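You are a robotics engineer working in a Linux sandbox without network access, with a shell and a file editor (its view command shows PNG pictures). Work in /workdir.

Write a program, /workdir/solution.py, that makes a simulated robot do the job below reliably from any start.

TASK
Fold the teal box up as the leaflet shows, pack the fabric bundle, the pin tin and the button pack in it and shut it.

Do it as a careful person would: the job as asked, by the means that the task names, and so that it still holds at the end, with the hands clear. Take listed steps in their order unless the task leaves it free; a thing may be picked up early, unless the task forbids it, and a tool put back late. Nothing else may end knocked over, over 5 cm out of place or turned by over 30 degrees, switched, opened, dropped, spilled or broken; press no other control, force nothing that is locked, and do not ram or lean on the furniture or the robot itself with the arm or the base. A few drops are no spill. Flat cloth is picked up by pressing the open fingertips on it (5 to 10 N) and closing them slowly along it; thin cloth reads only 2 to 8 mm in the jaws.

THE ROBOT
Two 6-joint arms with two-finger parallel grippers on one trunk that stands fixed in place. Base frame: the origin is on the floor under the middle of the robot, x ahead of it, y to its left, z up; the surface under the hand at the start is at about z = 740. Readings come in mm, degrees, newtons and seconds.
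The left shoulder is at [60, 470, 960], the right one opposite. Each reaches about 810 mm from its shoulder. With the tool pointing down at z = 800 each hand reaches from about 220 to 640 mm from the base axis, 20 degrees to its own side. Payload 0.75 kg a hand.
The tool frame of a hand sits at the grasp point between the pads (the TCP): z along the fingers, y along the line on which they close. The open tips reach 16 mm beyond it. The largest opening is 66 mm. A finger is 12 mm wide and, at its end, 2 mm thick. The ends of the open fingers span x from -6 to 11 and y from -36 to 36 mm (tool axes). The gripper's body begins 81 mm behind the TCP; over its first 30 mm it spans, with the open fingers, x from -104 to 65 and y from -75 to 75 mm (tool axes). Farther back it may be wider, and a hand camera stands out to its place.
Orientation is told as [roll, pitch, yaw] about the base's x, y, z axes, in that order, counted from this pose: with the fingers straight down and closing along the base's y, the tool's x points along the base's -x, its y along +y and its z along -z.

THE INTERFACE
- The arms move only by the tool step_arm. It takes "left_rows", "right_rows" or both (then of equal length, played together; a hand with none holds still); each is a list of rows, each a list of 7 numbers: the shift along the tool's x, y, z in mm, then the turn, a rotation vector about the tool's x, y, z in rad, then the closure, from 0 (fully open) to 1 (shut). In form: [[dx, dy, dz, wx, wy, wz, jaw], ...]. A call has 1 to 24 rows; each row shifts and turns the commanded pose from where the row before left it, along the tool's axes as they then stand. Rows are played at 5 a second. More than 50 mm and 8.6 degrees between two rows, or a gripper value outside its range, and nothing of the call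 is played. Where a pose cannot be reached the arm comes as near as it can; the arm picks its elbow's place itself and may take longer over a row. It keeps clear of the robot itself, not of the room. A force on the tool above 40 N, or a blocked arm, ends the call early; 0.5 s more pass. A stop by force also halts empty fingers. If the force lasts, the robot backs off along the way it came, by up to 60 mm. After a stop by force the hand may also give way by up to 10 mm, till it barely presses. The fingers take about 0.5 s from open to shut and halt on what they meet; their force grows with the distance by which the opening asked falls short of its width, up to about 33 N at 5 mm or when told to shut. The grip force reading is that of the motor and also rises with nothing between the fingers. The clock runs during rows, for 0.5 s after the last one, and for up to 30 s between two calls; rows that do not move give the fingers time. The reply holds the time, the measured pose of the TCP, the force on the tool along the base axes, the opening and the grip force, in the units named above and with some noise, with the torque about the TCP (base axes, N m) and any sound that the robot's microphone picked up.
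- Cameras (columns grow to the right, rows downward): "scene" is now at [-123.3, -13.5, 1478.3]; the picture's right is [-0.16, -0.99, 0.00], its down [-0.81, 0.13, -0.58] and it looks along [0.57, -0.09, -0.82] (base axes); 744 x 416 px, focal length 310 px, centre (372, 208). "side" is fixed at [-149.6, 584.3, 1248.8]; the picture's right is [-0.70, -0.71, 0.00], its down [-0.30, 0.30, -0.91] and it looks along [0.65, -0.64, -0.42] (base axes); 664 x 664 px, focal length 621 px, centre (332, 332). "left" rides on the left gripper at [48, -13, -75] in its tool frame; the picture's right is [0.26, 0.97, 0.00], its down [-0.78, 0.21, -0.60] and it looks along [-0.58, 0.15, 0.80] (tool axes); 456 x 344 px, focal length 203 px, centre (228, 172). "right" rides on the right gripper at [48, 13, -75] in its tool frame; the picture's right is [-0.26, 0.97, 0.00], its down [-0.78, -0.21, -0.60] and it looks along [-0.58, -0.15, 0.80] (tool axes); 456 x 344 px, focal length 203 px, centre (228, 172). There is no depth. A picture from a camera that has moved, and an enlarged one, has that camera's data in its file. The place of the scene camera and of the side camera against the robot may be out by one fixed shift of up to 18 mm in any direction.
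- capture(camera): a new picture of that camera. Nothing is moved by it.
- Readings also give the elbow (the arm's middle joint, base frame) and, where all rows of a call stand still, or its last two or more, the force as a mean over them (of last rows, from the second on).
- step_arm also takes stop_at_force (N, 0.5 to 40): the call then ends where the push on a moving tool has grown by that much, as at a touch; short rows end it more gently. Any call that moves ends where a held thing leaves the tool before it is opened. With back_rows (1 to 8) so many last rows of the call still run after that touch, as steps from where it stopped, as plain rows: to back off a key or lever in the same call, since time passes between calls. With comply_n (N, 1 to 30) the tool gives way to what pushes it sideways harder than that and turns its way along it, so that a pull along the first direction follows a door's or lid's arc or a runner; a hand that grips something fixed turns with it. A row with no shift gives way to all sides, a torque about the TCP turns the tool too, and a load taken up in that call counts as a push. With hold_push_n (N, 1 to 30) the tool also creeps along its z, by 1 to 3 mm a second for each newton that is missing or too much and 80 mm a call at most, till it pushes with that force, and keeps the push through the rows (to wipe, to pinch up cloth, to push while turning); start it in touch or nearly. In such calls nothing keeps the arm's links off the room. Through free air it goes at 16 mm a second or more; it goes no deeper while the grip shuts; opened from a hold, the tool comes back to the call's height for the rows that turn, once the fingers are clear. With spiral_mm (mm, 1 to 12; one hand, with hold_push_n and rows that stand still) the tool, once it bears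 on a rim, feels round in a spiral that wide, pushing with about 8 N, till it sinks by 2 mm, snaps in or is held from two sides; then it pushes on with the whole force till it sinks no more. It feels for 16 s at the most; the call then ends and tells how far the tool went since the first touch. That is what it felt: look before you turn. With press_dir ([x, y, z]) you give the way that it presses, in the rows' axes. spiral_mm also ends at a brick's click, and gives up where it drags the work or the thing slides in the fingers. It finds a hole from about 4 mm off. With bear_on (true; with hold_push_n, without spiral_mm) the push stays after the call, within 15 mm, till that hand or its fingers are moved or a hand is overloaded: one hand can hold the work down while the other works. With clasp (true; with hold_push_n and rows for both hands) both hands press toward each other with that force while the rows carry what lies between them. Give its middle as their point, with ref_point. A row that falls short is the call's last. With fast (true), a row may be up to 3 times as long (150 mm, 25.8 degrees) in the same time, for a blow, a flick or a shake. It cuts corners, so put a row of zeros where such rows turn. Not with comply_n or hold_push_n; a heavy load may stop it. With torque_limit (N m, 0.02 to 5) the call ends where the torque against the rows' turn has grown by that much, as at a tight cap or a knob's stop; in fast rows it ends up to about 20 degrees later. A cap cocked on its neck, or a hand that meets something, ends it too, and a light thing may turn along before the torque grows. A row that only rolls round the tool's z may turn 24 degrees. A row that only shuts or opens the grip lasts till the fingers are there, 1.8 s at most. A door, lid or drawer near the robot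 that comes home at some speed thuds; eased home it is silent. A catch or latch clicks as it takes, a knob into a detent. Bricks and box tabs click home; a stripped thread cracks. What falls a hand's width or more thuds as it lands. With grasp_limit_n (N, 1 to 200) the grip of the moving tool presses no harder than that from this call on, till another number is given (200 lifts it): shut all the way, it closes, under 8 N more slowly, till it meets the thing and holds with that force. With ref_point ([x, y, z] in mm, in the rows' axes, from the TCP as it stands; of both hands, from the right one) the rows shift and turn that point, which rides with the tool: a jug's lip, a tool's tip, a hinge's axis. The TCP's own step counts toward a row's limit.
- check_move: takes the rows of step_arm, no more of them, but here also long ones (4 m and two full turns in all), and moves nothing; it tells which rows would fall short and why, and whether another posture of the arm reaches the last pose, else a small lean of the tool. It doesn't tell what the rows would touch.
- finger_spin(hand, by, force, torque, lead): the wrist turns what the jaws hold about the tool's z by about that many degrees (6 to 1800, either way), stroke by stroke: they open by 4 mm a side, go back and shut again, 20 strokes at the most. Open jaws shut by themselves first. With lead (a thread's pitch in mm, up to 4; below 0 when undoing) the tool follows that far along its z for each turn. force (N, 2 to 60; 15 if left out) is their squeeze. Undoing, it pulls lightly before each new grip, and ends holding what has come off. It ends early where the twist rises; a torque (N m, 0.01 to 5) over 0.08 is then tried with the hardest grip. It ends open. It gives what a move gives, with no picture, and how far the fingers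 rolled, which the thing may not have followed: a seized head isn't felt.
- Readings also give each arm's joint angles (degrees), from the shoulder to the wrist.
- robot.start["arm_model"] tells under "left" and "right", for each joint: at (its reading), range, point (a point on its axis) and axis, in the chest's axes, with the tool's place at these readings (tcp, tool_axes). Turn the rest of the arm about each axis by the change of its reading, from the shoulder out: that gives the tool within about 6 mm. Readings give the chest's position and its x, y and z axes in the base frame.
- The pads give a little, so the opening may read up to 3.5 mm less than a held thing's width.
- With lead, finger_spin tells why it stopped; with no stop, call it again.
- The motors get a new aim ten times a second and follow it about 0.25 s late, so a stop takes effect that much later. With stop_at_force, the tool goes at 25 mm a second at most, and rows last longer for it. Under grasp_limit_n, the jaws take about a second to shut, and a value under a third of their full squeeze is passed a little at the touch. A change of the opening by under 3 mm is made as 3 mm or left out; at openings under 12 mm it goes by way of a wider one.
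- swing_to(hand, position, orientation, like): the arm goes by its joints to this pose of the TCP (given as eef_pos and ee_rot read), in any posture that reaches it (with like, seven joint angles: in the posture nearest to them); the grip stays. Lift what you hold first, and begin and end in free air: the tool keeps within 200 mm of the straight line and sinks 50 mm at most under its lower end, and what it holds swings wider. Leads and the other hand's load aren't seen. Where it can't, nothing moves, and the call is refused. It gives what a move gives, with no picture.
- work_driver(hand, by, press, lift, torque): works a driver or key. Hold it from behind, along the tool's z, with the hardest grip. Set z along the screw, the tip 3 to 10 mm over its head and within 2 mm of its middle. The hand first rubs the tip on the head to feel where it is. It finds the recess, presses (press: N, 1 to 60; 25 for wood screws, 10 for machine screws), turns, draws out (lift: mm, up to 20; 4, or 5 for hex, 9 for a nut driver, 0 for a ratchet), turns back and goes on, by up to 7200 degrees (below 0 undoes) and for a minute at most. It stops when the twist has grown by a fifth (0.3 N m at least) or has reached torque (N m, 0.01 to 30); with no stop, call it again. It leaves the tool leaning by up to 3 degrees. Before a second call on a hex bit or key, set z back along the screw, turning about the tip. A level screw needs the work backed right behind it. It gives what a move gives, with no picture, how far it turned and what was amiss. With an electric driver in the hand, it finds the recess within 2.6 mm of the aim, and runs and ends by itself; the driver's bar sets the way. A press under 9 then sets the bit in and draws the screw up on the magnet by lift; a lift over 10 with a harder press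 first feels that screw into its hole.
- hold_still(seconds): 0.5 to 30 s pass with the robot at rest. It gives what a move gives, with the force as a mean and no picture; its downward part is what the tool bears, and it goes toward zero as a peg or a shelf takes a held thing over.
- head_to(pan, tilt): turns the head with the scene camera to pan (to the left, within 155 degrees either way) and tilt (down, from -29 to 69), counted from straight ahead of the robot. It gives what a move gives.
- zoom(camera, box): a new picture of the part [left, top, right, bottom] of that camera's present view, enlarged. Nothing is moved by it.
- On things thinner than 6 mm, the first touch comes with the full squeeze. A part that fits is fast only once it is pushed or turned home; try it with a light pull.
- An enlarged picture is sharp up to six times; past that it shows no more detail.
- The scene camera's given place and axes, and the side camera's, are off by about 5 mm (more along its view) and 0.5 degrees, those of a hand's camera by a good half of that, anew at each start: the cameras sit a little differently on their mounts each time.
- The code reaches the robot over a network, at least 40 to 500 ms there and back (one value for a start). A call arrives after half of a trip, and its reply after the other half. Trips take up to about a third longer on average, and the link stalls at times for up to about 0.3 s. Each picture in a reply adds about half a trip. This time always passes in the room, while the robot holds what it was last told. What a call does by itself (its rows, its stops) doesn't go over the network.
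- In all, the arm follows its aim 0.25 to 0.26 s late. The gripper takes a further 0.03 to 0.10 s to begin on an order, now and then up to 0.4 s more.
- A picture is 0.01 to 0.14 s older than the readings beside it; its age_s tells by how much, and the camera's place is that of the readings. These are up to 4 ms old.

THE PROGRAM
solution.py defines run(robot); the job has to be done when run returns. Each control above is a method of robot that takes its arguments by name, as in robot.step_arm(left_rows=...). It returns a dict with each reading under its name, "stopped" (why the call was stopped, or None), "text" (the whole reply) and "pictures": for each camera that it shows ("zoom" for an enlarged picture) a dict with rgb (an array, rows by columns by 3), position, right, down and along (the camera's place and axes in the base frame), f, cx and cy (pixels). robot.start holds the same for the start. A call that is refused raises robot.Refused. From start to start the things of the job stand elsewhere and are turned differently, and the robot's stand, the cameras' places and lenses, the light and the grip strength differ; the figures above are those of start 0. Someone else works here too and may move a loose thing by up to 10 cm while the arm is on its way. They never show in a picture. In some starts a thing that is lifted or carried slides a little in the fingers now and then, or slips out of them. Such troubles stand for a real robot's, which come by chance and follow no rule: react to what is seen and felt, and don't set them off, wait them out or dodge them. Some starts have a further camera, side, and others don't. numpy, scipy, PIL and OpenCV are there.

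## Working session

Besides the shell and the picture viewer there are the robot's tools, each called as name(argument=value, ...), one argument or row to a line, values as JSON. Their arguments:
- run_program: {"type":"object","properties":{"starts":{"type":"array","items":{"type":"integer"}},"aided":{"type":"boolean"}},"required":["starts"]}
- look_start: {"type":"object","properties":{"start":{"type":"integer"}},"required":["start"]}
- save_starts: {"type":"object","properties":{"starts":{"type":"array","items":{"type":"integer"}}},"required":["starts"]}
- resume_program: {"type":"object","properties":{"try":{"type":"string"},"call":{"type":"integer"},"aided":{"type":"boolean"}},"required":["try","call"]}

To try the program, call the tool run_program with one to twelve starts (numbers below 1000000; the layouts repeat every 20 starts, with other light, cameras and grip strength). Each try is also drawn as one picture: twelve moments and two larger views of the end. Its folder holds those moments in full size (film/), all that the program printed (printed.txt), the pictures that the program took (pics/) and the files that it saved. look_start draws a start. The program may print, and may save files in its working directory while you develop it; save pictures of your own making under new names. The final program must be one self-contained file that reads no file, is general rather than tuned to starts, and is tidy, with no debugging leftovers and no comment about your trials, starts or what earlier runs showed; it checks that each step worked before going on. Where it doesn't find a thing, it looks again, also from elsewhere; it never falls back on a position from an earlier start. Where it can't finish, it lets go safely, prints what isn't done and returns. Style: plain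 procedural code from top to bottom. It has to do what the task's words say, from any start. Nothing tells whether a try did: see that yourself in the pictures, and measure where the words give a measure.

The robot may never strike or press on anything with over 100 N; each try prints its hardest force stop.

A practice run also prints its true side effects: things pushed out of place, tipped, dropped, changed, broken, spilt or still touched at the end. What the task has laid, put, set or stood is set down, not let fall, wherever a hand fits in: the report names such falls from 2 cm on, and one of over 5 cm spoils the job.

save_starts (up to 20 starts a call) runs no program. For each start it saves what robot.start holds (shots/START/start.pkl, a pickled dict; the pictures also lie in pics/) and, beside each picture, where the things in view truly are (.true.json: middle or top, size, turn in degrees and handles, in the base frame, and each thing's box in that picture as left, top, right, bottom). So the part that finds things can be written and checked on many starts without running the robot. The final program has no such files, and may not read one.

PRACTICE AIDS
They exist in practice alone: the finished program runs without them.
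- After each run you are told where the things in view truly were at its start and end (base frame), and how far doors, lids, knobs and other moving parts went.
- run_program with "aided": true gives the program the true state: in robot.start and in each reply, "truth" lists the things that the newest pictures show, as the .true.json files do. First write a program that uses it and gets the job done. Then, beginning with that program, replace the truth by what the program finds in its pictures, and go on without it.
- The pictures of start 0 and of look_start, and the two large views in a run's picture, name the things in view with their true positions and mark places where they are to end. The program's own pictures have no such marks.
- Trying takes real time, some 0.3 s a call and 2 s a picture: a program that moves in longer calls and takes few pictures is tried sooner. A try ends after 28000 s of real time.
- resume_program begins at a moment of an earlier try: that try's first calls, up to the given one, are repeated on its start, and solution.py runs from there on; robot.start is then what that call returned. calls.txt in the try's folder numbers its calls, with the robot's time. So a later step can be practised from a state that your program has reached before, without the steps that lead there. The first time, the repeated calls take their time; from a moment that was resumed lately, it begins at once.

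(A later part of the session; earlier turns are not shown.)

```bash
cd /workdir && cat dev/fold.py
```

```text
# ---------------------------------------------------------------- hands on the box

SIDES = {1: "near", -1: "far"}
ENDS = {-1: "front", 1: "back"}
SIDE_HINGE = 81.5
WALL = 51.0
FRONT_HINGE = -86.6
FRONT_LENGTH = 106.4
SANDWICH = -83.3
LID_HINGE = 137.4
LID_LENGTH = 163.4
WING_HINGE = 77.2
EAR_IN = 74
LID_SPOT = np.array([400.0, 15.0, np.radians(182)])


def on_box(*p):
    return state["box"][0] + state["box"][1] @ np.array(p, float)


def along_box(*v):
    return state["box"][1] @ np.array(v, float)


def folded(name):
    return state["fold"].get(name, 0.0)


def tool_on_box(lean_x, lean_y, across):
    """Tool axes whose top leans toward the box's +x and +y by these angles; the fingers close along `across`."""
    return axes(along_box(-np.tan(np.radians(lean_x)), -np.tan(np.radians(lean_y)), -1), along_box(*across))


def finger_at(point, R, gap, outward, depth=0):
    """The station that has the inner face of the finger on the `outward` side at `point`, `depth` above its end."""
    side = np.sign(R[:, 1] @ outward)
    return point - side * R[:, 1] * (gap / 2 + 0.07 * depth) + depth * R[:, 2], R, gap


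def lifted(station, by):
    return station[0] + [0, 0, by], *station[1:3]


def pushing(station, *force):
    return *station[:3], along_box(*force)


def aloft(hand, station, height, least=0):
    """A station `height` over the table above the given one, drawn in where the arm would be stretched out."""
    p, R, gap = lifted(station, max(least, TABLE + height - station[0][2]))
    return p + unit((SHOULDER[hand] - p) * [1, 1, 0]) * max(0, wrist_reach(hand, p, R) - 580), R, gap


def come_over(above=8, within=1.5, height=115, **stations):
    """Brings hands by a high way to `above` over their stations."""
    move(**{hand: aloft(hand, s, height, above) for hand, s in stations.items()}, swing=True, speed=45)
    move(**{hand: lifted(s, above) for hand, s in stations.items()}, within=within)


def park(*hands, height=120):
    """Takes the load off the hands, lifts them straight up and takes them out of the scene camera's way."""
    here = {hand: (*tip(hand), state[hand]["gap"]) for hand in hands}
    move(**{hand: [s, aloft(hand, s, height, 10)] for hand, s in here.items()}, speed=25)
    move(**{hand: rest_station(hand) for hand in hands}, swing=True, speed=45)


def pin_station(hand, x, y, lean_x, lean_y, gap=6):
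    return on_box(x, y, CARD + 1.5), tool_on_box(lean_x, lean_y, (1 if hand == "left" else -1, 0, 0)), gap


def hold_down(hand, station, force=18, sideways=0):
    move(**{hand: [station, pushing(station, sideways, 0, -force)]}, speed=8)


def wait(seconds):
    note(robot.hold_still(seconds=seconds))


def let_go(hand, gap=36):
    p, R = tip(hand)
    move(**{hand: [(p, R, state[hand]["gap"])] + [(p, R, gap)] * 2}, grasp_limit_n=200)


def withdraw():
    """Loosens both grips, draws the fingers back along themselves and takes the hands away."""
    state["carrying"] = False
    for _ in range(4):
        try:
            for hand in HANDS:
                if not at_rest(hand):
                    let_go(hand, min(OPENING, state["reply"][hand + "_width"] + 14))
            for hand in HANDS:
                if not at_rest(hand):
                    p, R = tip(hand)
                    move(**{hand: (p - 55 * R[:, 2], R, state[hand]["gap"])}, speed=12)
                    park(hand, height=150)
            return
        except Trouble:
            continue


def repeat_until(done, step, what, tries=3):
    """Does a step until it has worked; after a mishap it takes the hands away and looks at the whole box anew."""
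    for _ in range(tries):
        if done():
            return
        try:
            step()
        except Trouble as trouble:
            debug(f"MISHAP {trouble}"[:90])
            withdraw()
            locate(*CREASES)
    if not done():
        raise Trouble(what)


# ---------------------------------------------------------------- sides and ears

def side_of(side):
    return SIDES[side] + " side"


def tip_up(side):
    """Pins the opposite side panel and tips the blank up by this side's edge, so that the pinned crease takes a set."""
    keep_at_spot(14)
    hand, other, y, lean, grip, top = ("right", "left", 0, 0, 5, 38) if side > 0 else ("left", "right", -20, -27, 3, 46)
    R = tool_on_box(side * 9, lean, (-1, 0, 0))
    low = 0.4 - 5 * sind(lean)
    raised = WALL * sind(max(folded(side_of(side)), 0))
    depth = np.clip(raised - low, 0, 12)
    span = np.array([2 * SIDE_HINGE + np.sqrt(WALL ** 2 - raised ** 2), max(raised, low)])

    def edge(angle, inward=0, up=0, out=0):
        x, z = rz(np.radians(angle))[:2, :2] @ (span + [out, 0])
        station = finger_at(on_box(side * (x - SIDE_HINGE), y, z), R, 50, along_box(side, 0, 0), depth)
        return pushing(station, -side * (inward * cosd(angle) + up * sind(angle)), 0, up * cosd(angle) - inward * sind(angle))

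    pin = pin_station(other, -side * 90, y, *((-8, -28) if side > 0 else (16, 8)))
    come_over(within=1, **{hand: edge(0, out=10), other: pin})
    hold_down(other, pin, 20)
    down = -3.0 * (depth < 12)
    move(**{hand: edge(0, 0, down, 10)}, speed=4)
    move(**{hand: [edge(0, grip / 2, down), edge(0, grip, down / 2)], other: pushing(pin, side * grip * 0.7, 0, -20)}, speed=3)
    move(**{hand: [edge(3, grip, 0.5)] + [edge(a, grip, 1.5) for a in np.linspace(12, top, 4)]}, speed=9)
    debug("tipped")
    wait(2)
    move(**{hand: [edge(top - 15, grip / 2), edge(top / 3, 1), edge(2, 1), edge(2, out=14)], other: pushing(pin, 0, 0, -20)}, speed=10)
    park(*HANDS)
    locate("near side", "far side")


def fold_side(side):
    """Gets a finger under the raised edge of a side and folds it well past upright, for it springs back."""
    keep_at_spot(20)
    hand, other, y, lean = ("right", "left", 10, 15) if side > 0 else ("left", "right", -20, -28)
    R = tool_on_box(side * 10, lean, (-1, 0, 0))
    name, start = side_of(side), folded(side_of(side))
    first = np.clip(WALL * sind(start) - 0.4 - 5 * sind(abs(lean)), 0, 14)

    def against(angle, force=1.0, out=0):
        depth = np.interp(angle, [35, 60, 70, 90], [first, 14, 14, 0])
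        point = on_box(*on_panel(name, {name: angle}, (side * np.interp(angle, [70, 90], [132.5, 116.5]), y, 0)))
        station = finger_at(point + along_box(side * out, 0, 0), R, 30 + 2 * out, along_box(side, 0, 0), depth)
        return pushing(station, -side * force * sind(max(angle, 60)), 0, force * cosd(max(angle, 60)))

    pin = pin_station(other, -35, -30, 0, -30) if side > 0 else pin_station(other, 50, -5, 15, 22)
    come_over(within=1, **{hand: against(start, 0, 10), other: pin})
    hold_down(other, pin, 16, side)
    move(**{hand: [pushing(against(start, 0, 10), 0, 0, -1), pushing(against(start), -side * 2, 0, -1)]}, speed=4)
    move(**{hand: [against(a, 2 if a < 50 else 1) for a in np.linspace(start + 10, 150, 9)]}, speed=6)
    debug("side")
    wait(7)
    move(**{hand: [against(110, 0), against(85, 0), lifted(against(80, 0), 30)]}, speed=15)
    park(*HANDS)
    locate("near side", "far side", expect={name: 80})


def raise_sides():
    repeat_until(lambda: folded("far side") > 5, lambda: tip_up(1), "the far side can't be lifted", 5)
    repeat_until(lambda: folded("near side") > 5, lambda: tip_up(-1), "the near side can't be lifted", 4)
    for side in (-1, 1):
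        repeat_until(lambda: folded(side_of(side)) > 70, lambda: fold_side(side), f"the {side_of(side)} isn't up")


def ear_of(side, end):
    return f"{SIDES[side]} {ENDS[end]} ear"


def ear_station(side, end, angle):
    """The outer finger low against an ear that is folded by `angle`."""
    ear = ear_of(side, end)
    R = tool_on_box(0 if end < 0 else 5, end * 22, (-1, 0, 0))
    point = on_box(*on_panel(ear, {side_of(side): 86, ear: angle}, (side * 96, end * 125, 0)))
    point = point + along_box(0, end * 5 * min(angle / 20, 1), 0)
    return pushing(finger_at(point, R, 30, along_box(side, 0, 0)), -0.5 * side * cosd(angle), -0.5 * end * sind(angle), 0)


def fold_ears(end):
    """Sweeps those ears of one end that aren't in yet well past square, while the other hand holds the floor."""
    keep_at_spot(30)
    hand, other = ("left", "right") if end < 0 else ("right", "left")
    pin = pin_station(other, 0, 22, 0, 22, 46) if end < 0 else pin_station(other, 0, -30, 0, -25, 46)
    come_over(**{other: pin})
    hold_down(other, pin)
    for side in SIDES:
        if folded(ear_of(side, end)) < EAR_IN:
            wide = finger_at(on_box(side * 114, end * 124, 17), ear_station(side, end, 0)[1], 54, along_box(side, 0, 0))
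            come_over(48, 3, 90, **{hand: wide})
            move(**{hand: [wide] + [ear_station(side, end, a) for a in (0, 25, 50, 75, 100, 120, 141)]}, speed=7)
            wait(5)
            move(**{hand: [ear_station(side, end, a)[:3] for a in (105, 70)] + [lifted(ear_station(side, end, 65), 60)]}, speed=15)
    park(*HANDS)
    ears = [ear_of(side, end) for side in SIDES]
    locate("near side", "far side", *[ear_of(side, end) for side in SIDES for end in ENDS], expect=dict.fromkeys(ears, 82))


def tuck_ears():
    for end in (1, -1, 1):
        repeat_until(lambda: min(folded(ear_of(side, end)) for side in SIDES) >= EAR_IN, lambda: fold_ears(end),
                     f"the {ENDS[end]} ears aren't in")


# ---------------------------------------------------------------- the front wall

def near_wall_station(gap=0, x=SIDE_HINGE):
    return on_box(x, 30, 28), tool_on_box(0, 20, (-1, 0, 0)), gap


def pinch_near_wall():
    """Takes the near side between the right fingers, stands it upright and holds the tray down by it."""
    if not at_rest("right"):
        return
    keep_at_spot(30)
    x = SIDE_HINGE + 26 / np.tan(np.radians(np.clip(folded("near side"), 60, 90)))
    come_over(50, 2, right=near_wall_station(50, x + 3))
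    move(right=[near_wall_station(50, x + 3), near_wall_station(24, x)], speed=12, within=1.5)
    move(right=[near_wall_station(0, x)] * 4, grasp_limit_n=20)
    move(right=near_wall_station(), speed=3, within=1)
    if not 0.5 < state["reply"]["right_width"] < 8:
        raise Trouble("the near side isn't between the fingers")


def raise_front():
    """Lifts the tray's front off the table, gets a finger under the front panels and folds them upright."""
    pinch_near_wall()
    R = tool_on_box(0, -40, (0, -1, 0))
    held = near_wall_station()

    def under(point, depth=0):
        return finger_at(point, R, OPENING, along_box(0, -1, 0), depth)

    def against(angle, force=0.6):
        depth = np.interp(angle, [46, 60], [16, 0])
        length = FRONT_LENGTH - np.interp(angle, [46, 60], [0, 20])
        point = on_box(*on_panel("front", {"front": angle}, (25, FRONT_HINGE - length, 0)))
        return pushing(under(point, depth), 0, force * sind(angle), force * cosd(angle))

    come_over(6, left=under(on_box(25, -206, 7)))
    move(right=(held[0] + [0, 0, 14], turn(along_box(np.radians(-5), 0, 0)) @ held[1], 0), speed=3, within=1.5)
    debug("lifted")
    move(left=[under(on_box(25, -206, 7)), under(on_box(25, -181, 7))], speed=5)
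    move(left=against(10, 0), right=[held, pushing(held, 0, 0, -20)], speed=3)
    debug("lowered")
    move(left=[against(a) for a in (20, 33, 46, 60, 75, 89)], speed=7)
    debug("front up")
    wait(4)
    move(left=[against(60, 0), under(on_box(25, -175, 120))], speed=15)
    park("left", height=150)
    locate("front", "top", "inner", "near side", "far side", expect={"front": 42, "near side": 90})


def roll_over():
    """Folds the wall top over the ears, with both sides held upright, and the inner wall down against the front wall."""
    pinch_near_wall()
    held = tip("right")[0] * [1, 1, 0] + goal("right")[0] * [0, 0, 1], *goal("right")[1:3]
    move(right=pushing(held, 0, 0, -20))

    def finger(x, y, z, gap, force=(0, 0, 0), lean=(-28, -24), roll=0):
        across = (-cosd(roll), -sind(roll), 0)
        return pushing(finger_at(on_box(x, y, z), tool_on_box(*lean, across), gap, -along_box(*across)), *force)

    press = (0, 0, -1.5)
    come_over(0, 2, 130, left=finger(-50, -180, 56, 66))
    move(left=[finger(-50, -140, 58, 66, (0, 0.5, 0)), finger(-50, -110, 71, 66, (0, 0.7, 0)), finger(-48, -86, 71, 66, (0, 1.2, 0))],
         right=pushing(held, -2.5, -0.7, -20), speed=5)
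    debug("wall up")
    move(left=[finger(-35, -86, 71, 52, (1, 1.2, 0))] * 2, speed=3)
    debug("side in")
    move(left=[finger(-35, -70, 67, 52, (1, 1, -1)), finger(-35, -62, 58, 52, (1, 0.5, -2))], speed=3)
    debug("top over")
    locate("top", "inner", expect={"front": 91, "top": 35, "near side": 92, "far side": 92, "near front ear": 90, "far front ear": 90})
    if folded("top") + folded("inner") < 40:
        raise Trouble("the wall top doesn't fold")
    move(left=[finger(-38, -60, 56, 66, press), finger(-38, -60, 54, 66, press, (-24, -22), 10), finger(-44, -60, 54, 66, press, (-18, -18), 45),
               finger(-44, -60, 52, 56, press, (-8, -12), 90)], right=pushing(held, 0.5, 0, -20), speed=5)
    debug("rolled")
    move(left=[finger(-44, -57, 42, 44, press, (-6, -10), 90), finger(-44, -56, 34, 36, press, (-6, -6), 90),
               finger(-44, -56, 20, 34, press, (-6, -2), 90), finger(-44, -56, 6, 33, (0, 0, -1), (-6, 0), 90)], speed=4)
    debug("floor")
    move(left=[finger(-44, -64, 6, 25, lean=(-6, 0), roll=90), finger(-44, -72, 6, 17, lean=(-6, 0), roll=90)], speed=2)
    squeeze = (on_box(-44, SANDWICH, 6), tool_on_box(-6, 0, (0, -1, 0)), 0)
    move(left=[squeeze] * 4, grasp_limit_n=10)
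    move(left=pushing(squeeze, 0, 0, -3))
    debug("squeezed")


def press_tabs_home():
    let_go("right")
    park("right")
    locate("front", "top", "inner", "near side", "far side", expect={"front": 90, "top": 75, "inner": 103, "near side": 90, "far side": 89})
    top = (on_box(62, SANDWICH + 1, 54), tool_on_box(22, 16, (1, 0, 0)), 2)
    move(right=(on_box(85, 30, 110), *top[1:]), swing=True)
    come_over(12, 1, 95, right=top)
    move(right=top, speed=3)
    for force in (10, 18, 25, 31):
        move(right=[pushing(top, 0, 0, -force)] * 2, speed=3)
        debug(f"press {force}")
        if state["clicks"] >= 2:
            break
    park("right", height=100)
    let_go("left", 40)
    park("left")
    locate("front", "top", "inner", "near side", "far side", expect={"front": 90, "top": 80, "inner": 99, "near side": 90, "far side": 89})


def latched():
    return folded("front") > 84 and state["clicks"] >= 2


def close_front():
    repeat_until(lambda: folded("front") > 20, raise_front, "the front wall can't be raised")
    repeat_until(latched, lambda: (roll_over(), press_tabs_home()), "the front wall isn't latched")


# ---------------------------------------------------------------- back wall, wings and flap

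def on_lid(x, length, above=0, back=None, lid=None):
    """A point `length` from the lid's crease and `above` its middle plane, on the side that ends up inside."""
    angles = {"back": folded("back") if back is None else back, "lid": folded("lid") if lid is None else lid}
    return on_box(*on_panel("lid", angles, (x, LID_HINGE + length, CARD / 2 + above)))


def tool_on_lid(rise, skew=0, roll=0):
    """Tool axes that point down along a panel rising by `rise` and close across its faces."""
    up, face = along_box(0, cosd(rise), sind(rise)), along_box(0, -sind(rise), cosd(rise))
    return turn(up * np.radians(roll)) @ axes(-cosd(skew) * up - sind(skew) * along_box(1, 0, 0), face)


def front_wall_station(box, gap=0, tilt=0):
    """The left fingers round the finished front wall of a box, tipped by `tilt` about its front edge."""
    origin, B = box
    T, edge = rx(np.radians(tilt)), np.array([0, -88.0, 0])
    return origin + B @ (edge + T @ ([0, SANDWICH, 14] - edge)), B @ T @ axes([0, 0, -1], (0, -1, 0)), gap


def pinch_front_wall():
    come_over(60, left=front_wall_station(state["box"], 40))
    move(left=[front_wall_station(state["box"], 40), front_wall_station(state["box"], 22)], speed=12, within=1)
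    move(left=[front_wall_station(state["box"])] * 4, grasp_limit_n=20)
    if not 4 < state["reply"]["left_width"] < 18:
        raise Trouble("the front wall isn't between the fingers")
    move(left=front_wall_station(blank_frame(LID_SPOT)), speed=8, swivel=3, within=1.5)
    state["box"] = blank_frame(LID_SPOT)


def lift_lid():
    """Tips the tray so that the lid leaves the table, and sets it down again with a finger under the lid."""
    def hook(y, z):
        return finger_at(on_box(0, y, z), tool_on_box(0, 48, (0, -1, 0)), 60, along_box(0, 1, 0))

    pinch_front_wall()
    move(left=front_wall_station(state["box"], tilt=18), speed=4, swivel=4, within=1.5)
    debug("tilted")
    move(right=hook(385, 70), swing=True)
    move(right=[hook(372, 10), hook(318, 10), hook(315, 50)], speed=10)
    move(left=pushing(front_wall_station(state["box"]), 0, 0, -10), speed=4)
    debug("down")
    move(right=[hook(300, 90), hook(275, 140)], speed=10)
    wait(2)
    debug("hooked")
    move(right=[hook(305, 85), hook(330, 45), hook(385, 45)], speed=15)
    let_go("left")
    park(*HANDS)
    locate("back", "lid", "flap", expect={"back": 5, "lid": 20})


def pin_tray():
    if not at_rest("left"):
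        return
    pin = pin_station("left", 0, 35, 0, -32, OPENING)
    come_over(8, 2, left=pin)
    hold_down("left", pin, 20)


def reach_for_lid(station):
    """Brings the right hand to a station beyond the lid's end by a way that stays behind the lid."""
    move(right=(station[0] + along_box(0, 40, 40), *station[1:3]), swing=True)
    move(right=station, within=3)


def leave_lid():
    p, R = tip("right")
    move(right=(p + along_box(0, 30, 30), R, state["right"]["gap"]))
    move(right=rest_station("right"), swing=True, speed=45)


def raise_back():
    """Pinches the lid and pulls it up taut, which folds the back wall rather than the lid's weaker crease."""
    pin_tray()
    back, lid = folded("back"), folded("lid")

    def grip(back, lid, gap=0, pull=0, length=150):
        station = on_lid(0, length, 0, back, lid), tool_on_lid(back + lid, 16), gap
        return pushing(station, 0, pull * cosd(back + lid), pull * sind(back + lid))

    reach_for_lid(grip(back, lid, 56, length=228))
    move(right=[grip(back, lid, 50), grip(back, lid, 14)], speed=15, within=2)
    move(right=[grip(back, lid)] * 3, grasp_limit_n=200)
    move(right=[grip(b, 12, pull=4) for b in np.linspace(back + 15, 91, 4)], speed=10)
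    debug("back up")
    wait(4)
    move(right=[grip(70, 15), grip(48, 18), grip(48, 18, 50), grip(42, 18, 50)], speed=12)
    move(right=grip(42, 18, 56, length=228), speed=20)
    leave_lid()
    locate("back", "lid", "flap", expect={"back": 38, "lid": 20})


def wing_of(side):
    return SIDES[side] + " wing"


def roll_wing(side):
    """Pinches a wing and turns it about its crease."""
    pin_tray()
    rise = folded("back") + folded("lid")
    start = folded(wing_of(side))

    def wing(angle, gap=0, length=126, out=32):
        return on_lid(side * (WING_HINGE + out * cosd(angle)), length, out * sind(angle)), tool_on_lid(rise, side * angle / 6, -side * angle), gap

    reach_for_lid(wing(start, 50, 225, 40))
    move(right=[wing(start, 50, 160, 40), wing(start, 30)], speed=25, within=2)
    move(right=[wing(start)] * 4, grasp_limit_n=8)
    move(right=[wing(a) for a in np.linspace(start, 122, 5)], speed=6)
    wait(2)
    move(right=[wing(100), wing(82), wing(77, 20), wing(72, 20), wing(72, 20, 165), wing(72, 20, 225)], speed=15, grasp_limit_n=200)
    leave_lid()
    locate("back", "lid", "flap", wing_of(side), expect={wing_of(side): 66})


def sweep_wing(side):
    """With one finger behind the lid, wipes the half-folded wing down onto it with the other."""
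    pin_tray()
    R = tool_on_lid(folded("back") + folded("lid"))

    def jaws(x, gap, behind, length=118):
        return on_lid(side * x, length, gap / 2 - CARD / 2 - behind), R, gap

    reach_for_lid(jaws(132, 46, 17, 215))
    move(right=jaws(125, 46, 17), speed=20, within=2)
    move(right=[pushing(s, -1.5 * side, 0, 0) for s in (jaws(100, 46, 17), jaws(75, 44, 14), jaws(48, 36, 2))] + [jaws(44, 22, 0)] * 2, speed=6)
    debug("swept")
    wait(4)
    move(right=[jaws(50, 40, 0), jaws(55, 62, 6), jaws(55, 62, 6, 228)], speed=20)
    leave_lid()
    locate("back", "lid", "flap", wing_of(side), expect={wing_of(side): 87})


def fold_flap():
    pin_tray()
    rise, start = folded("back") + folded("lid"), folded("flap")

    def flap(angle, gap=0, out=26):
        return on_lid(0, LID_LENGTH + out * cosd(angle), out * sind(angle)), tool_on_lid(rise + angle, 15 + 25 * (angle / 120) ** 2), gap

    reach_for_lid(flap(start, 50, 70))
    move(right=flap(start, 30), speed=20, within=2)
    move(right=[flap(start)] * 4, grasp_limit_n=8)
    move(right=[flap(a) for a in np.linspace(start, 120, 5)], speed=6)
    debug("flap")
    wait(4)
    move(right=[flap(95), flap(78), flap(73, 20), flap(68, 24), flap(68, 24, 70)], speed=15, grasp_limit_n=200)
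    move(right=lifted(goal("right"), 40))
    leave_lid()
    locate("back", "lid", "flap", expect={"flap": 67})


def prepare_lid():
    repeat_until(lambda: folded("back") + folded("lid") > 10, lift_lid, "the lid can't be lifted off the table")
    repeat_until(lambda: folded("back") > 22, raise_back, "the back wall can't be raised")
    for side in SIDES:
        repeat_until(lambda: folded(wing_of(side)) > 50, lambda: roll_wing(side), f"the {wing_of(side)} can't be folded")
        repeat_until(lambda: folded(wing_of(side)) > 80, lambda: sweep_wing(side), f"the {wing_of(side)} doesn't stay folded")
    repeat_until(lambda: folded("flap") > 55, fold_flap, "the flap doesn't stay folded")
    park("left")
    locate("back", "lid")


# ---------------------------------------------------------------- shutting

def shut_lid():
    """The right fingers cradle back wall and lid from behind; the left backs the tray, then steers the flap in and presses."""
    back, lid = folded("back"), folded("lid")
    stop = (on_box(0, -90.5, 44), tool_on_box(0, -45, (0, -1, 0)), 0)

    def behind(point, rise, gap, finger, force=0):
        return pushing(finger_at(point, tool_on_box(0, 90 - rise, (0, -1, 0)), gap, along_box(0, 0, finger)), 0, -force, 0)

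    def cradle(ajar, force):
        rise = np.degrees(np.arccos((1.5 - 1.5 * sind(ajar) + 16.4 * cosd(ajar)) / 64)) - ajar
        return behind(on_box(0, 89, 36), rise, 64, -1, force)

    def on_flap(ajar, angle, force=0, out=0):
        point = on_panel("flap", {"back": 90, "lid": 90 - ajar, "flap": angle}, (0, LID_HINGE + LID_LENGTH + 25, -1 - out))
        return pushing((on_box(*point), tool_on_box(0, -50, (0, -1, 0)), 0), 0, force * cosd(20), -force * sind(20))

    come_over(0, 3, 95, left=(on_box(0, -105, 44), *stop[1:]))
    move(left=stop, speed=10, within=1)
    first = behind(on_lid(0, 75, -14), 18, 14, 1)
    move(right=(first[0] + along_box(0, 130, 60), *first[1:3]), swing=True)
    move(right=[(first[0] + along_box(0, 70, 0), *first[1:3]), first], within=3)
    steps = zip(np.linspace(back, 90, 4)[1:3], (66, 58), (20, 22), (44, 64))
    move(right=[behind(on_lid(0, length, -2.5, b, lid + 2), rise, gap, 1, 0.4) for b, length, rise, gap in steps], speed=7)
    move(right=[cradle(ajar, 0.8) for ajar in np.linspace(min(60, 88 - lid), 28, 4)], speed=6, swivel=3)
    debug("cradled")
    flap = folded("flap")
    move(right=cradle(28, 0.3), left=[(on_box(0, -120, 70), *stop[1:]), (on_box(0, -125, 130), *stop[1:])])
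    move(left=on_flap(28, flap, out=12), within=1.5)
    move(right=[cradle(28, 0.3), cradle(28, 1.5), cradle(28, 2), cradle(28, 2)],
         left=[on_flap(28, flap), on_flap(28, flap + 7, 1.5), on_flap(26, 92, 2), on_flap(24, 104, 2)], speed=4)
    debug("flap in")
    move(right=cradle(14, 2), left=on_flap(11, 102, 2), speed=4, swivel=2)
    debug("lowered")
    move(right=cradle(10, 0.3), left=(on_box(0, -100, 85), *on_flap(11, 102)[1:3]), speed=8)
    R = tool_on_box(0, -25, (0, -1, 0))
    move(left=[(on_box(0, -90, 125), R, 0), (on_box(0, -55, 105), R, 0)])
    move(left=[(on_box(0, -58, 58), R, 0), pushing((on_box(0, -58, 54), R, 0), 0, 0, -2)], speed=5)
    debug("pressed")
    p, R = tip("right")
    move(right=(p + along_box(0, 50, 40), R, 64))
    park(*HANDS)
    locate("back", "lid", expect={"back": 90, "lid": 90, "flap": 88})


def keep_at_spot(within):
    """Slides the box back to where both hands reach it, if it has strayed."""
    for _ in range(3):
        if off_spot(box_place()) < within:
            return
        drag_blank(box_place())
        locate(expect_place=SPOT)
    raise Trouble("the box can't be slid to where both hands reach it")
```

```bash
cd /workdir && cat lg.py; ls runs | tail -8; python3 lg.py 054 13 0 | cut -c1-230
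```

```text
import sys,re,glob
# lg.py run start from [to] : compact log
r,s=sys.argv[1:3]; a=int(sys.argv[3]) if len(sys.argv)>3 else 0; b=int(sys.argv[4]) if len(sys.argv)>4 else 9999
for l in open(glob.glob(f'runs/{r}_start{s}/log.txt')[0]):
    m=re.match(r'\[(\d+)\]',l)
    if not m or not a<=int(m[1])<=b: continue
    l=re.sub(r' (RFE|LFE)=(89|90|91)\b','',l); l=re.sub(r' \w+=-?\d+/nan','',l) if '-n' in sys.argv else l.replace('/nan','')
    l=re.sub(r'\[ +','[',l); l=re.sub(r' +',' ',l).replace(': the force on the tool passed its limit at','').replace(' (the readings','').replace('stopped in ','')
    print(l.strip()[:215])
053_start13
053_start2
053_start7
054_start13
054_start2
054_start4
054_start7
055_start2
[63] cal (np.float64(0.9870456087183459), 17)
[66] job: at [408 -26] y194 err [1.1 -0.9 0.2] t0 ag 0.98 ;
[76] stopped: row 4 (left hand) 40 N
[77] MISHAP row 4 (left hand) 40 N (the r: box [407, -24, 742] y-166 t0 | l p=[-88 -3 6] e=[0 0 0] F=[10 -13 1] w=7.8 | r p=[114 0 5] e=[0 0 0] F=[-5 -3 2] w=49.6
[90] repeat_until: at [408 -25] y194 err [1.1 -0.9 0.2] t0 ag 0.98 FW=0/0 WT=0/-0 IW=0/0 BW=0 L=0/0 LF=-1/0 RS=1 RFE=0 RBE=-1/0 RW=-1/0 LS=-1 LFE=1/0 LBE=0 LW=-1/0 ;
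[102] tipped: box [407, -21, 742] y-165 t0 RS=11 | l p=[-92 -2 5] e=[-2 -2 0] F=[-10 6 23] w=8.5 | r p=[38 21 139] e=[-25 21 3] F=[11 10 0] w=49.6
[110] tip_up: at [408 -21] y194 err [0.7 -0.9 0.4] t0 ag 0.98 RS=9 LS=-1 ;
[121] tipped: box [420, -15, 787] y-165 t34 RS=46 LS=34 FW=5 BW=10 | l p=[-88 -2 5] e=[2 -2 0] F=[-13 11 25] w=7.5 | r p=[37 17 132] e=[-18 17 -2] F=[13 8 -1] w=50.7
[129] tip_up: at [408 -20] y194 err [1.2 -0.9 -0.6] t0 ag 0.98 RS=23 LS=8 ;
[140] side: box [407, -20, 741] y-166 t0 RS=23 LS=130 | l p=[-42 -17 37] e=[-5 4 14] F=[-5 4 7] w=30.6 | r p=[51 -5 6] e=[1 0 1] F=[3 0 20] w=5.4
[148] fold_side: at [408 -20] y194 err [1.2 -0.4 -0.6] t0 ag 0.98 RS=23 LS=77 ;
[159] side: box [406, -19, 741] y-165 t0 RS=141 LS=77 RFE=-13 RBE=-13 | l p=[-34 -30 6] e=[1 0 1] F=[-3 2 16] w=5.1 | r p=[41 8 28] e=[4 -2 5] F=[17 10 13] w=31.3
[167] fold_side: at [407 -20] y194 err [1.2 -0.9 -0.6] t0 ag 0.96 RS=84 LS=76 ; RBE=-5
[192] fold_ears: at [407 -20] y194 err [1.7 -0.9 0.4] t0 ag 0.96 RS=72 LS=69 RFE=-5/-5 RBE=87 LFE=-1/-0 LBE=81 ;
[217] fold_ears: at [407 -21] y194 err [1.7 -0.9 0.2] t0 ag 0.96 RS=76 LS=71 RFE=86 RBE=87/87 LFE=84/84 LBE=81 ;
[231] lifted: box [404, -16, 756] y-166 t5 RS=88 LS=70 RFE=86 LFE=84 RBE=87 LBE=81 BW=2 | l p=[26 -180 34] e=[1 0 0] F=[-4 7 -8] w=66.0 | r p=[82 29 42] e=[1 -1 0] F=[-10 -7 -6] w=2.0
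[234] lowered: box [404, -21, 741] y-166 t0 RS=87 LS=70 RFE=86 LFE=84 RBE=87 LBE=81 FW=8 WT=4 IW=4 | l p=[24 -152 31] e=[-1 3 2] F=[4 -9 4] w=66.0 | r p=[85 30 27] e=[3 0 -1] F=[-2 -5 21] w=2.4
[236] front up: box [403, -21, 741] y-166 t0 RS=88 LS=70 LFE=88 RBE=87 LBE=81 FW=85 WT=7 IW=6 | l p=[23 -61 111] e=[-2 3 2] F=[6 -11 2] w=66.0 | r p=[85 31 26] e=[4 1 -2] F=[-2 -4 22] w=2.4
[242] raise_front: at [404 -22] y195 err [0.7 -0.4 0.6] t0 ag 0.95 FW=50/47 WT=-2/1 IW=-3/1 RS=90/88 LS=70/70 ;
[247] wall up: box [402, -31, 741] y-165 t0 RS=89 LS=70 RBE=87 LBE=81 FW=90 WT=4 IW=3 | l p=[-77 -74 61] e=[1 6 3] F=[11 -14 3] w=66.0 | r p=[84 41 26] e=[2 10 -2] F=[0 -3 9] w=2.0
[249] side in: box [402, -31, 743] y-165 t1 RS=91 LS=90 RBE=87 LBE=81 FW=90 WT=4 IW=3 | l p=[-55 -76 64] e=[4 5 3] F=[-11 8 -4] w=52.4 | r p=[84 41 26] e=[2 11 -2] F=[1 -2 9] w=2.0
[251] top over: box [408, -38, 741] y-168 t0 RS=90 LS=90 RFE=102 LFE=102 RBE=87 LBE=81 FW=91 WT=30 IW=8 | l p=[-63 -59 51] e=[-4 -2 3] F=[11 -23 10] w=53.0 | r p=[82 45 26] e=[0 15 -2] F=[-5 -2 12] w=2.4
[252] roll_over: at [409 -39] y192 err [0.7 -1.4 0.4] t0 ag 0.95 WT=35/31 IW=6/8 ; LFE=102 RFE=102
[254] rolled: box [411, -47, 741] y-172 t0 RS=89 LS=87 LFE=92 RBE=87 LBE=81 FW=90 WT=66 IW=8 | l p=[-42 -82 55] e=[1 5 9] F=[-9 15 2] w=56.4 | r p=[83 32 26] e=[1 16 -2] F=[-6 2 9] w=3.7
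[256] floor: box [405, -41, 741] y-170 t0 RS=90 LS=90 RBE=87 LBE=81 FW=90 WT=97 IW=54 | l p=[-46 -68 10] e=[-2 5 4] F=[9 -16 5] w=30.9 | r p=[85 29 25] e=[3 14 -3] F=[-5 0 8] w=3.1
[260] squeezed: box [402, -38, 741] y-168 t0 RS=90 LS=89 RBE=87 LBE=81 FW=89 WT=84 IW=82 | l p=[-41 -78 10] e=[3 5 4] F=[-10 20 -2] w=20.7 | r p=[87 28 26] e=[5 12 -2] F=[-2 0 7] w=2.7
[265] press_tabs_home: at [405 -36] y192 err [1.7 -0.9 -0.2] t0 ag 0.96 FW=91/89 WT=78/81 IW=103/85 RS=89/90 LS=90/89 ;
[272] press 10: box [404, -36, 742] y-168 t0 RS=88 LS=88 RBE=87 LBE=81 FW=89 WT=76 IW=94 | l p=[-47 -78 11] e=[-1 2 5] F=[-3 7 -3] w=16.7 | r p=[62 -83 57] e=[0 -1 3] F=[-5 -7 16] w=0.0
[274] press 18: box [404, -36, 742] y-168 t0 RS=88 LS=88 RBE=87 LBE=81 FW=90 WT=74 IW=96 | l p=[-47 -77 11] e=[-1 2 5] F=[-3 7 -2] w=16.7 | r p=[63 -83 57] e=[1 0 3] F=[-8 -10 23] w=0.0
[276] press 25: box [404, -36, 742] y-168 t0 RS=88 LS=88 RBE=87 LBE=81 FW=90 WT=73 IW=98 | l p=[-46 -77 11] e=[0 2 5] F=[-3 7 -3] w=16.7 | r p=[64 -81 57] e=[2 1 3] F=[-14 -16 28] w=0.0
[277] stopped: row 3 (right hand) 42 N (the reading
[278] MISHAP row 3 (right hand) 42 N (the : box [403, -37, 742] y-168 t0 RS=88 LS=88 RBE=87 LBE=81 FW=90 WT=74 IW=97 | l p=[-46 -77 11] e=[0 0 0] F=[9 -14 -1] w=16.3 | r p=[63 -80 58] e=[0 0 0] F=[1 2 2] w=1.0
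[289] repeat_until: at [399 -37] y192 err [0.2 -0.4 -0.2] t0 ag 0.95 FW=91/52 WT=76/52 IW=149/57 BW=0/-0 L=0/0 LF=-1/-0 RS=86 RFE=95 RBE=85/87 RW=2/0 LS=80 LFE=95 LBE=79 LW=-1/1 ;
[308] wall up: box [398, -40, 741] y-168 t0 RS=90 LS=80 RFE=87 LFE=84 RBE=87 LBE=81 FW=52 WT=52 IW=57 | l p=[-74 -73 61] e=[4 7 3] F=[15 -16 3] w=63.9 | r p=[82 33 26] e=[1 5 -2] F=[2 -5 18] w=2.0
[310] side in: box [398, -40, 743] y-168 t1 RS=91 LS=92 RFE=88 RBE=87 LBE=81 FW=52 WT=52 IW=57 | l p=[-55 -76 67] e=[3 5 6] F=[-19 15 -4] w=53.0 | r p=[81 33 26] e=[1 5 -2] F=[2 -3 18] w=2.0
[312] top over: box [399, -40, 741] y-167 t0 RS=90 LS=92 RFE=88 RBE=87 LBE=81 FW=53 WT=58 IW=62 | l p=[-57 -56 47] e=[1 1 0] F=[13 -17 4] w=52.7 | r p=[81 33 26] e=[1 5 -2] F=[1 -3 17] w=2.0
[313] roll_over: at [399 -39] y193 err [0.2 0.6 -0.4] t0 ag 0.96 WT=75/58 IW=149/62 ; FW=53
[315] rolled: box [397, -39, 741] y-167 t0 RS=89 LS=88 RFE=87 LFE=93 RBE=87 LBE=81 FW=60 WT=55 IW=62 | l p=[-46 -88 51] e=[-3 0 4] F=[-10 13 -2] w=56.1 | r p=[83 30 26] e=[3 6 -2] F=[0 -1 18] w=2.0
[316] stopped: row 13 (left hand) 40 N (the reading
[317] MISHAP row 13 (left hand) 40 N (the : box [398, -42, 742] y-168 t0 RS=89 LS=86 LFE=92 RBE=87 LBE=81 FW=89 WT=54 IW=80 | l p=[-49 -67 34] e=[0 0 0] F=[3 -7 3] w=35.4 | r p=[83 31 26] e=[0 0 0] F=[3 2 1] w=2.0
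[329] repeat_until: at [403 -50] y192 err [1.4 -0.9 -0.4] t0 ag 0.96 FW=86/52 WT=75/52 IW=149/57 BW=-2/-0 L=3/0 LF=-4/-0 RS=85 RBE=87/87 RW=-0/0 LS=82 LBE=81 LW=-1/1 ;
[340] wall up: box [402, -50, 741] y-167 t0 RS=90 LS=80 RFE=87 LFE=84 RBE=87 LBE=81 FW=52 WT=52 IW=57 | l p=[-74 -74 63] e=[4 6 5] F=[15 -17 2] w=64.9 | r p=[81 35 27] e=[0 4 -1] F=[1 -6 19] w=2.0
[342] side in: box [402, -50, 744] y-167 t2 RS=92 LS=92 RFE=88 RBE=87 LBE=81 FW=52 WT=52 IW=57 | l p=[-54 -77 66] e=[4 5 6] F=[-15 12 -4] w=52.0 | r p=[81 35 26] e=[-1 5 -2] F=[1 -4 21] w=2.0
[344] top over: box [403, -51, 741] y-167 t0 RS=90 LS=92 RFE=88 RBE=87 LBE=81 FW=54 WT=58 IW=62 | l p=[-57 -56 48] e=[1 1 0] F=[3 -9 4] w=51.7 | r p=[80 35 26] e=[-1 5 -2] F=[2 -4 19] w=2.0
[345] roll_over: at [403 -52] y193 err [0.4 -0.9 0.4] t0 ag 0.95 WT=75/58 IW=150/62 ; FW=54
[347] rolled: box [400, -50, 741] y-165 t0 RS=89 LS=89 RFE=87 LFE=92 RBE=87 LBE=81 FW=60 WT=55 IW=62 | l p=[-44 -88 50] e=[-1 -1 4] F=[-11 15 -2] w=56.1 | r p=[83 31 26] e=[1 5 -2] F=[-4 -3 22] w=2.0
[349] floor: box [400, -50, 741] y-165 t0 RS=89 LS=88 RBE=87 LBE=81 FW=88 WT=74 IW=80 | l p=[-48 -74 10] e=[-4 -1 4] F=[10 -21 6] w=32.6 | r p=[83 31 26] e=[1 6 -2] F=[-4 -3 24] w=2.0
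[353] squeezed: box [400, -51, 742] y-165 t0 RS=89 LS=88 RBE=87 LBE=81 FW=90 WT=71 IW=109 | l p=[-45 -84 9] e=[-1 -1 3] F=[3 -5 0] w=8.8 | r p=[84 32 26] e=[2 6 -2] F=[-4 -2 23] w=2.0
[358] press_tabs_home: at [402 -51] y194 err [2.6 -1.4 -0.6] t0 ag 0.96 FW=91/90 WT=75/71 IW=110/109 RS=88/89 LS=90/88 ;
[368] press 10: box [399, -50, 742] y-166 t1 RS=89 LS=89 RBE=87 LBE=81 FW=90 WT=75 IW=106 | l p=[-48 -84 9] e=[-1 -2 3] F=[-1 2 1] w=8.8 | r p=[62 -83 57] e=[0 0 3] F=[-5 -7 12] w=0.0
[369] heard: click, click
[370] press 18: box [399, -50, 742] y-165 t1 RS=89 LS=89 RBE=87 LBE=81 FW=90 WT=80 IW=100 | l p=[-47 -83 9] e=[0 -2 3] F=[-1 2 0] w=8.8 | r p=[63 -82 56] e=[1 0 2] F=[-12 -17 21] w=0.0
[378] press_tabs_home: at [400 -52] y195 err [2. -1.4 -0.2] t0 ag 0.96 FW=90 WT=80/80 IW=99 RS=90 LS=90 ;
[392] tilted: box [398, 22, 769] y-179 t17 RS=89 LS=89 RBE=87 LBE=81 FW=90 WT=81 IW=100 BW=-2 | l p=[0 -88 15] e=[0 0 0] F=[3 -5 2] w=8.5
[396] down: box [397, 19, 744] y-178 t2 RS=89 LS=89 FW=90 WT=81 IW=100 L=14 LF=2 | l p=[0 -86 13] e=[0 -3 -1] F=[9 -11 13] w=8.5 | r p=[0 294 72] e=[0 -1 -1] F=[-9 0 -8] w=59.8
[399] hooked: box [397, 19, 745] y-178 t2 RS=89 LS=89 FW=90 WT=81 IW=100 L=28 LF=3 | l p=[0 -86 13] e=[0 -3 -1] F=[8 -10 12] w=8.5 | r p=[0 256 162] e=[0 1 -1] F=[1 1 -8] w=59.8
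[406] lift_lid: at [399 18] y182 err [2. -1. -0.4] t0 ag 0.97 BW=6 L=10/9 LF=2/1 ;
[420] back up: box [398, 20, 741] y-178 t0 RS=89 LS=89 RBE=89 LBE=89 FW=90 WT=80 IW=99 BW=85 L=19 | l p=[2 33 6] e=[2 -2 2] F=[-2 7 26] w=64.3 | r p=[-3 53 201] e=[-3 1 2] F=[11 20 -7] w=2.0
[427] raise_back: at [400 18] y181 err [1.8 -2. -1.2] t0 ag 0.91 BW=41/37 L=10/11 LF=-3 ;
[438] roll_wing: at [400 18] y180 err [1.8 -3.5 -1.8] t0 ag 0.88 BW=44/37 L=4/8 LF=-5 RW=60 ;
[440] roll_wing: at [399 18] y181 err [1.4 -3.5 -1.4] t0 ag 0.86 FW=89/90 WT=52/80 IW=64/99 BW=48/37 L=-2/8 LF=-5 RS=91/89/90 RBE=89/87 RW=61 LS=88/89/90 LBE=87/84 LW=-3 ;
[442] roll_wing: at [399 16] y180 err [1.1 -4.5 -1.5] t0 ag 0.86 FW=89/90 WT=51/80 IW=67/99 BW=50/37 L=-4/8 LF=-5 RS=91/89/90 RBE=90/87 RW=62 LS=90/89/90 LBE=88/84 LW=-3 ;
[443] MISHAP the box doesn't look as it should: box [398, 21, 741] y-178 t0 RS=89 LS=89 RBE=87 LBE=84 FW=90 WT=80 IW=99 BW=37 L=8 | l p=[1 32 6] e=[1 -3 2] F=[-2 4 27] w=64.3
[450] repeat_until: at [398 18] y182 err [0.5 -3. -0.4] t0 ag 0.90 FW=88/90 WT=47/80 IW=76/99 BW=41 L=6/8 LF=-2/1 RS=91/90 RBE=89 RW=66/65 LS=88/90 LBE=86 LW=-0/1 ;
[459] stopped: row 18 (right hand): the held thing left the tool; the commanded pose is now th
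[461] swept: box [398, 24, 741] y-178 t0 RS=89 LS=89 RBE=87 LBE=84 FW=90 WT=80 IW=99 BW=35 L=11 RW=154 | l p=[1 34 6] e=[1 -1 2] F=[-9 19 24] w=63.6 | r p=[44 200 125] e=[0 1 -2] F=[-3 -2 -6] w=20.4
[467] sweep_wing: at [398 20] y181 err [-0.3 -3.5 -0.6] t0 ag 0.88 BW=40/34 L=6/10 LF=-5 RW=90 ; IW=99 WT=80
[469] sweep_wing: at [398 20] y181 err [0.5 -4.5 -0.8] t0 ag 0.87 FW=89/90 WT=53/80 IW=76/99 BW=41/34 L=6/10 LF=-3 RS=91/89/90 RBE=90/87 RW=89 LS=91/89/90 LBE=87/84 LW=-2 ;
[471] sweep_wing: at [399 21] y181 err [0.9 -4. -0.8] t0 ag 0.87 FW=89/90 WT=51/80 IW=75/99 BW=39/34 L=7/10 LF=-5 RS=90/89/90 RBE=90/87 RW=88 LS=91/89/90 LBE=86/84 LW=1 ;
[472] MISHAP the box doesn't look as it should: box [398, 25, 741] y-178 t0 RS=89 LS=89 RBE=87 LBE=84 FW=90 WT=80 IW=99 BW=34 L=10 | l p=[1 33 6] e=[1 -2 2] F=[-8 16 28] w=64.3
[479] repeat_until: at [398 21] y181 err [1.5 -4. -0.6] t0 ag 0.90 FW=87/90 WT=44/80 IW=98/99 BW=38 L=9/10 LF=-3/1 RS=90/90 RBE=90 RW=91/91 LS=89/90 LBE=87 LW=1/1 ;
[501] roll_wing: at [398 23] y181 err [0.8 -3. -1. ] t0 ag 0.89 BW=38/36 L=9/8 LF=-4 LW=68 ; WT=80
[510] swept: box [397, 27, 741] y-178 t0 RS=89 LS=89 RBE=87 LBE=84 FW=90 WT=80 IW=99 BW=36 L=10 LW=154 | l p=[2 35 6] e=[3 -2 1] F=[2 3 27] w=64.6 | r p=[-44 200 124] e=[0 -2 -1] F=[-9 -5 0] w=22.8
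[516] sweep_wing: at [398 24] y181 err [0.8 -3.5 -1. ] t0 ag 0.88 BW=36/34 L=10/9 LF=-4 LW=90 ; WT=80
[522] flap: box [397, 27, 741] y-178 t0 RS=89 LS=89 RBE=87 LBE=83 FW=90 IW=99 BW=31 L=14 LF=116 RW=91 LW=88 | l p=[2 35 6] e=[3 -3 2] F=[2 3 30] w=64.6 | r p=[-1 216 152] e=[-1 0 -2] F=[3 9 3] w=3.1
[529] fold_flap: at [398 24] y181 err [0.8 -3.5 -1. ] t0 ag 0.92 BW=38/33 L=6/11 LF=68 ; WT=80
[534] prepare_lid: at [398 24] y181 err [0.8 -3. -1. ] t0 ag 0.94 BW=38 L=7/11 ; WT=80
[545] cradled: box [398, 28, 741] y-178 t0 RBE=90 LBE=90 FW=90 WT=80 IW=99 BW=90 L=62 LF=68 RW=91 | l p=[1 -91 43] e=[1 0 -1] F=[-9 2 -1] w=0.0 | r p=[0 64 56] e=[0 -1 -1] F=[1 4 -5] w=63.2
[551] flap in: box [397, 31, 741] y-178 t0 RBE=90 LBE=90 FW=90 WT=80 IW=99 BW=90 L=60 LF=114 RW=91 | l p=[3 -66 95] e=[3 3 0] F=[7 -8 4] w=0.0 | r p=[1 61 58] e=[1 -5 1] F=[1 4 -3] w=63.6
[553] lowered: box [397, 34, 741] y-178 t0 RBE=90 LBE=90 FW=90 WT=80 IW=99 BW=90 L=73 LF=120 RW=91 | l p=[3 -71 59] e=[3 5 1] F=[-3 1 3] w=0.0 | r p=[2 55 53] e=[2 -6 2] F=[8 11 6] w=63.6
[557] pressed: box [398, 35, 741] y-178 t0 RBE=91 LBE=91 FW=90 WT=80 IW=99 BW=89 L=92 LF=88 LW=88 | l p=[-1 -59 53] e=[-1 -1 -1] F=[-3 2 5] w=0.0 | r p=[1 58 47] e=[1 -2 -3] F=[6 8 2] w=63.6
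[563] shut_lid: at [398 32] y181 err [1.3 -3.5 -0.6] t0 ag 0.92 BW=90 L=91/92 ; WT=80
```

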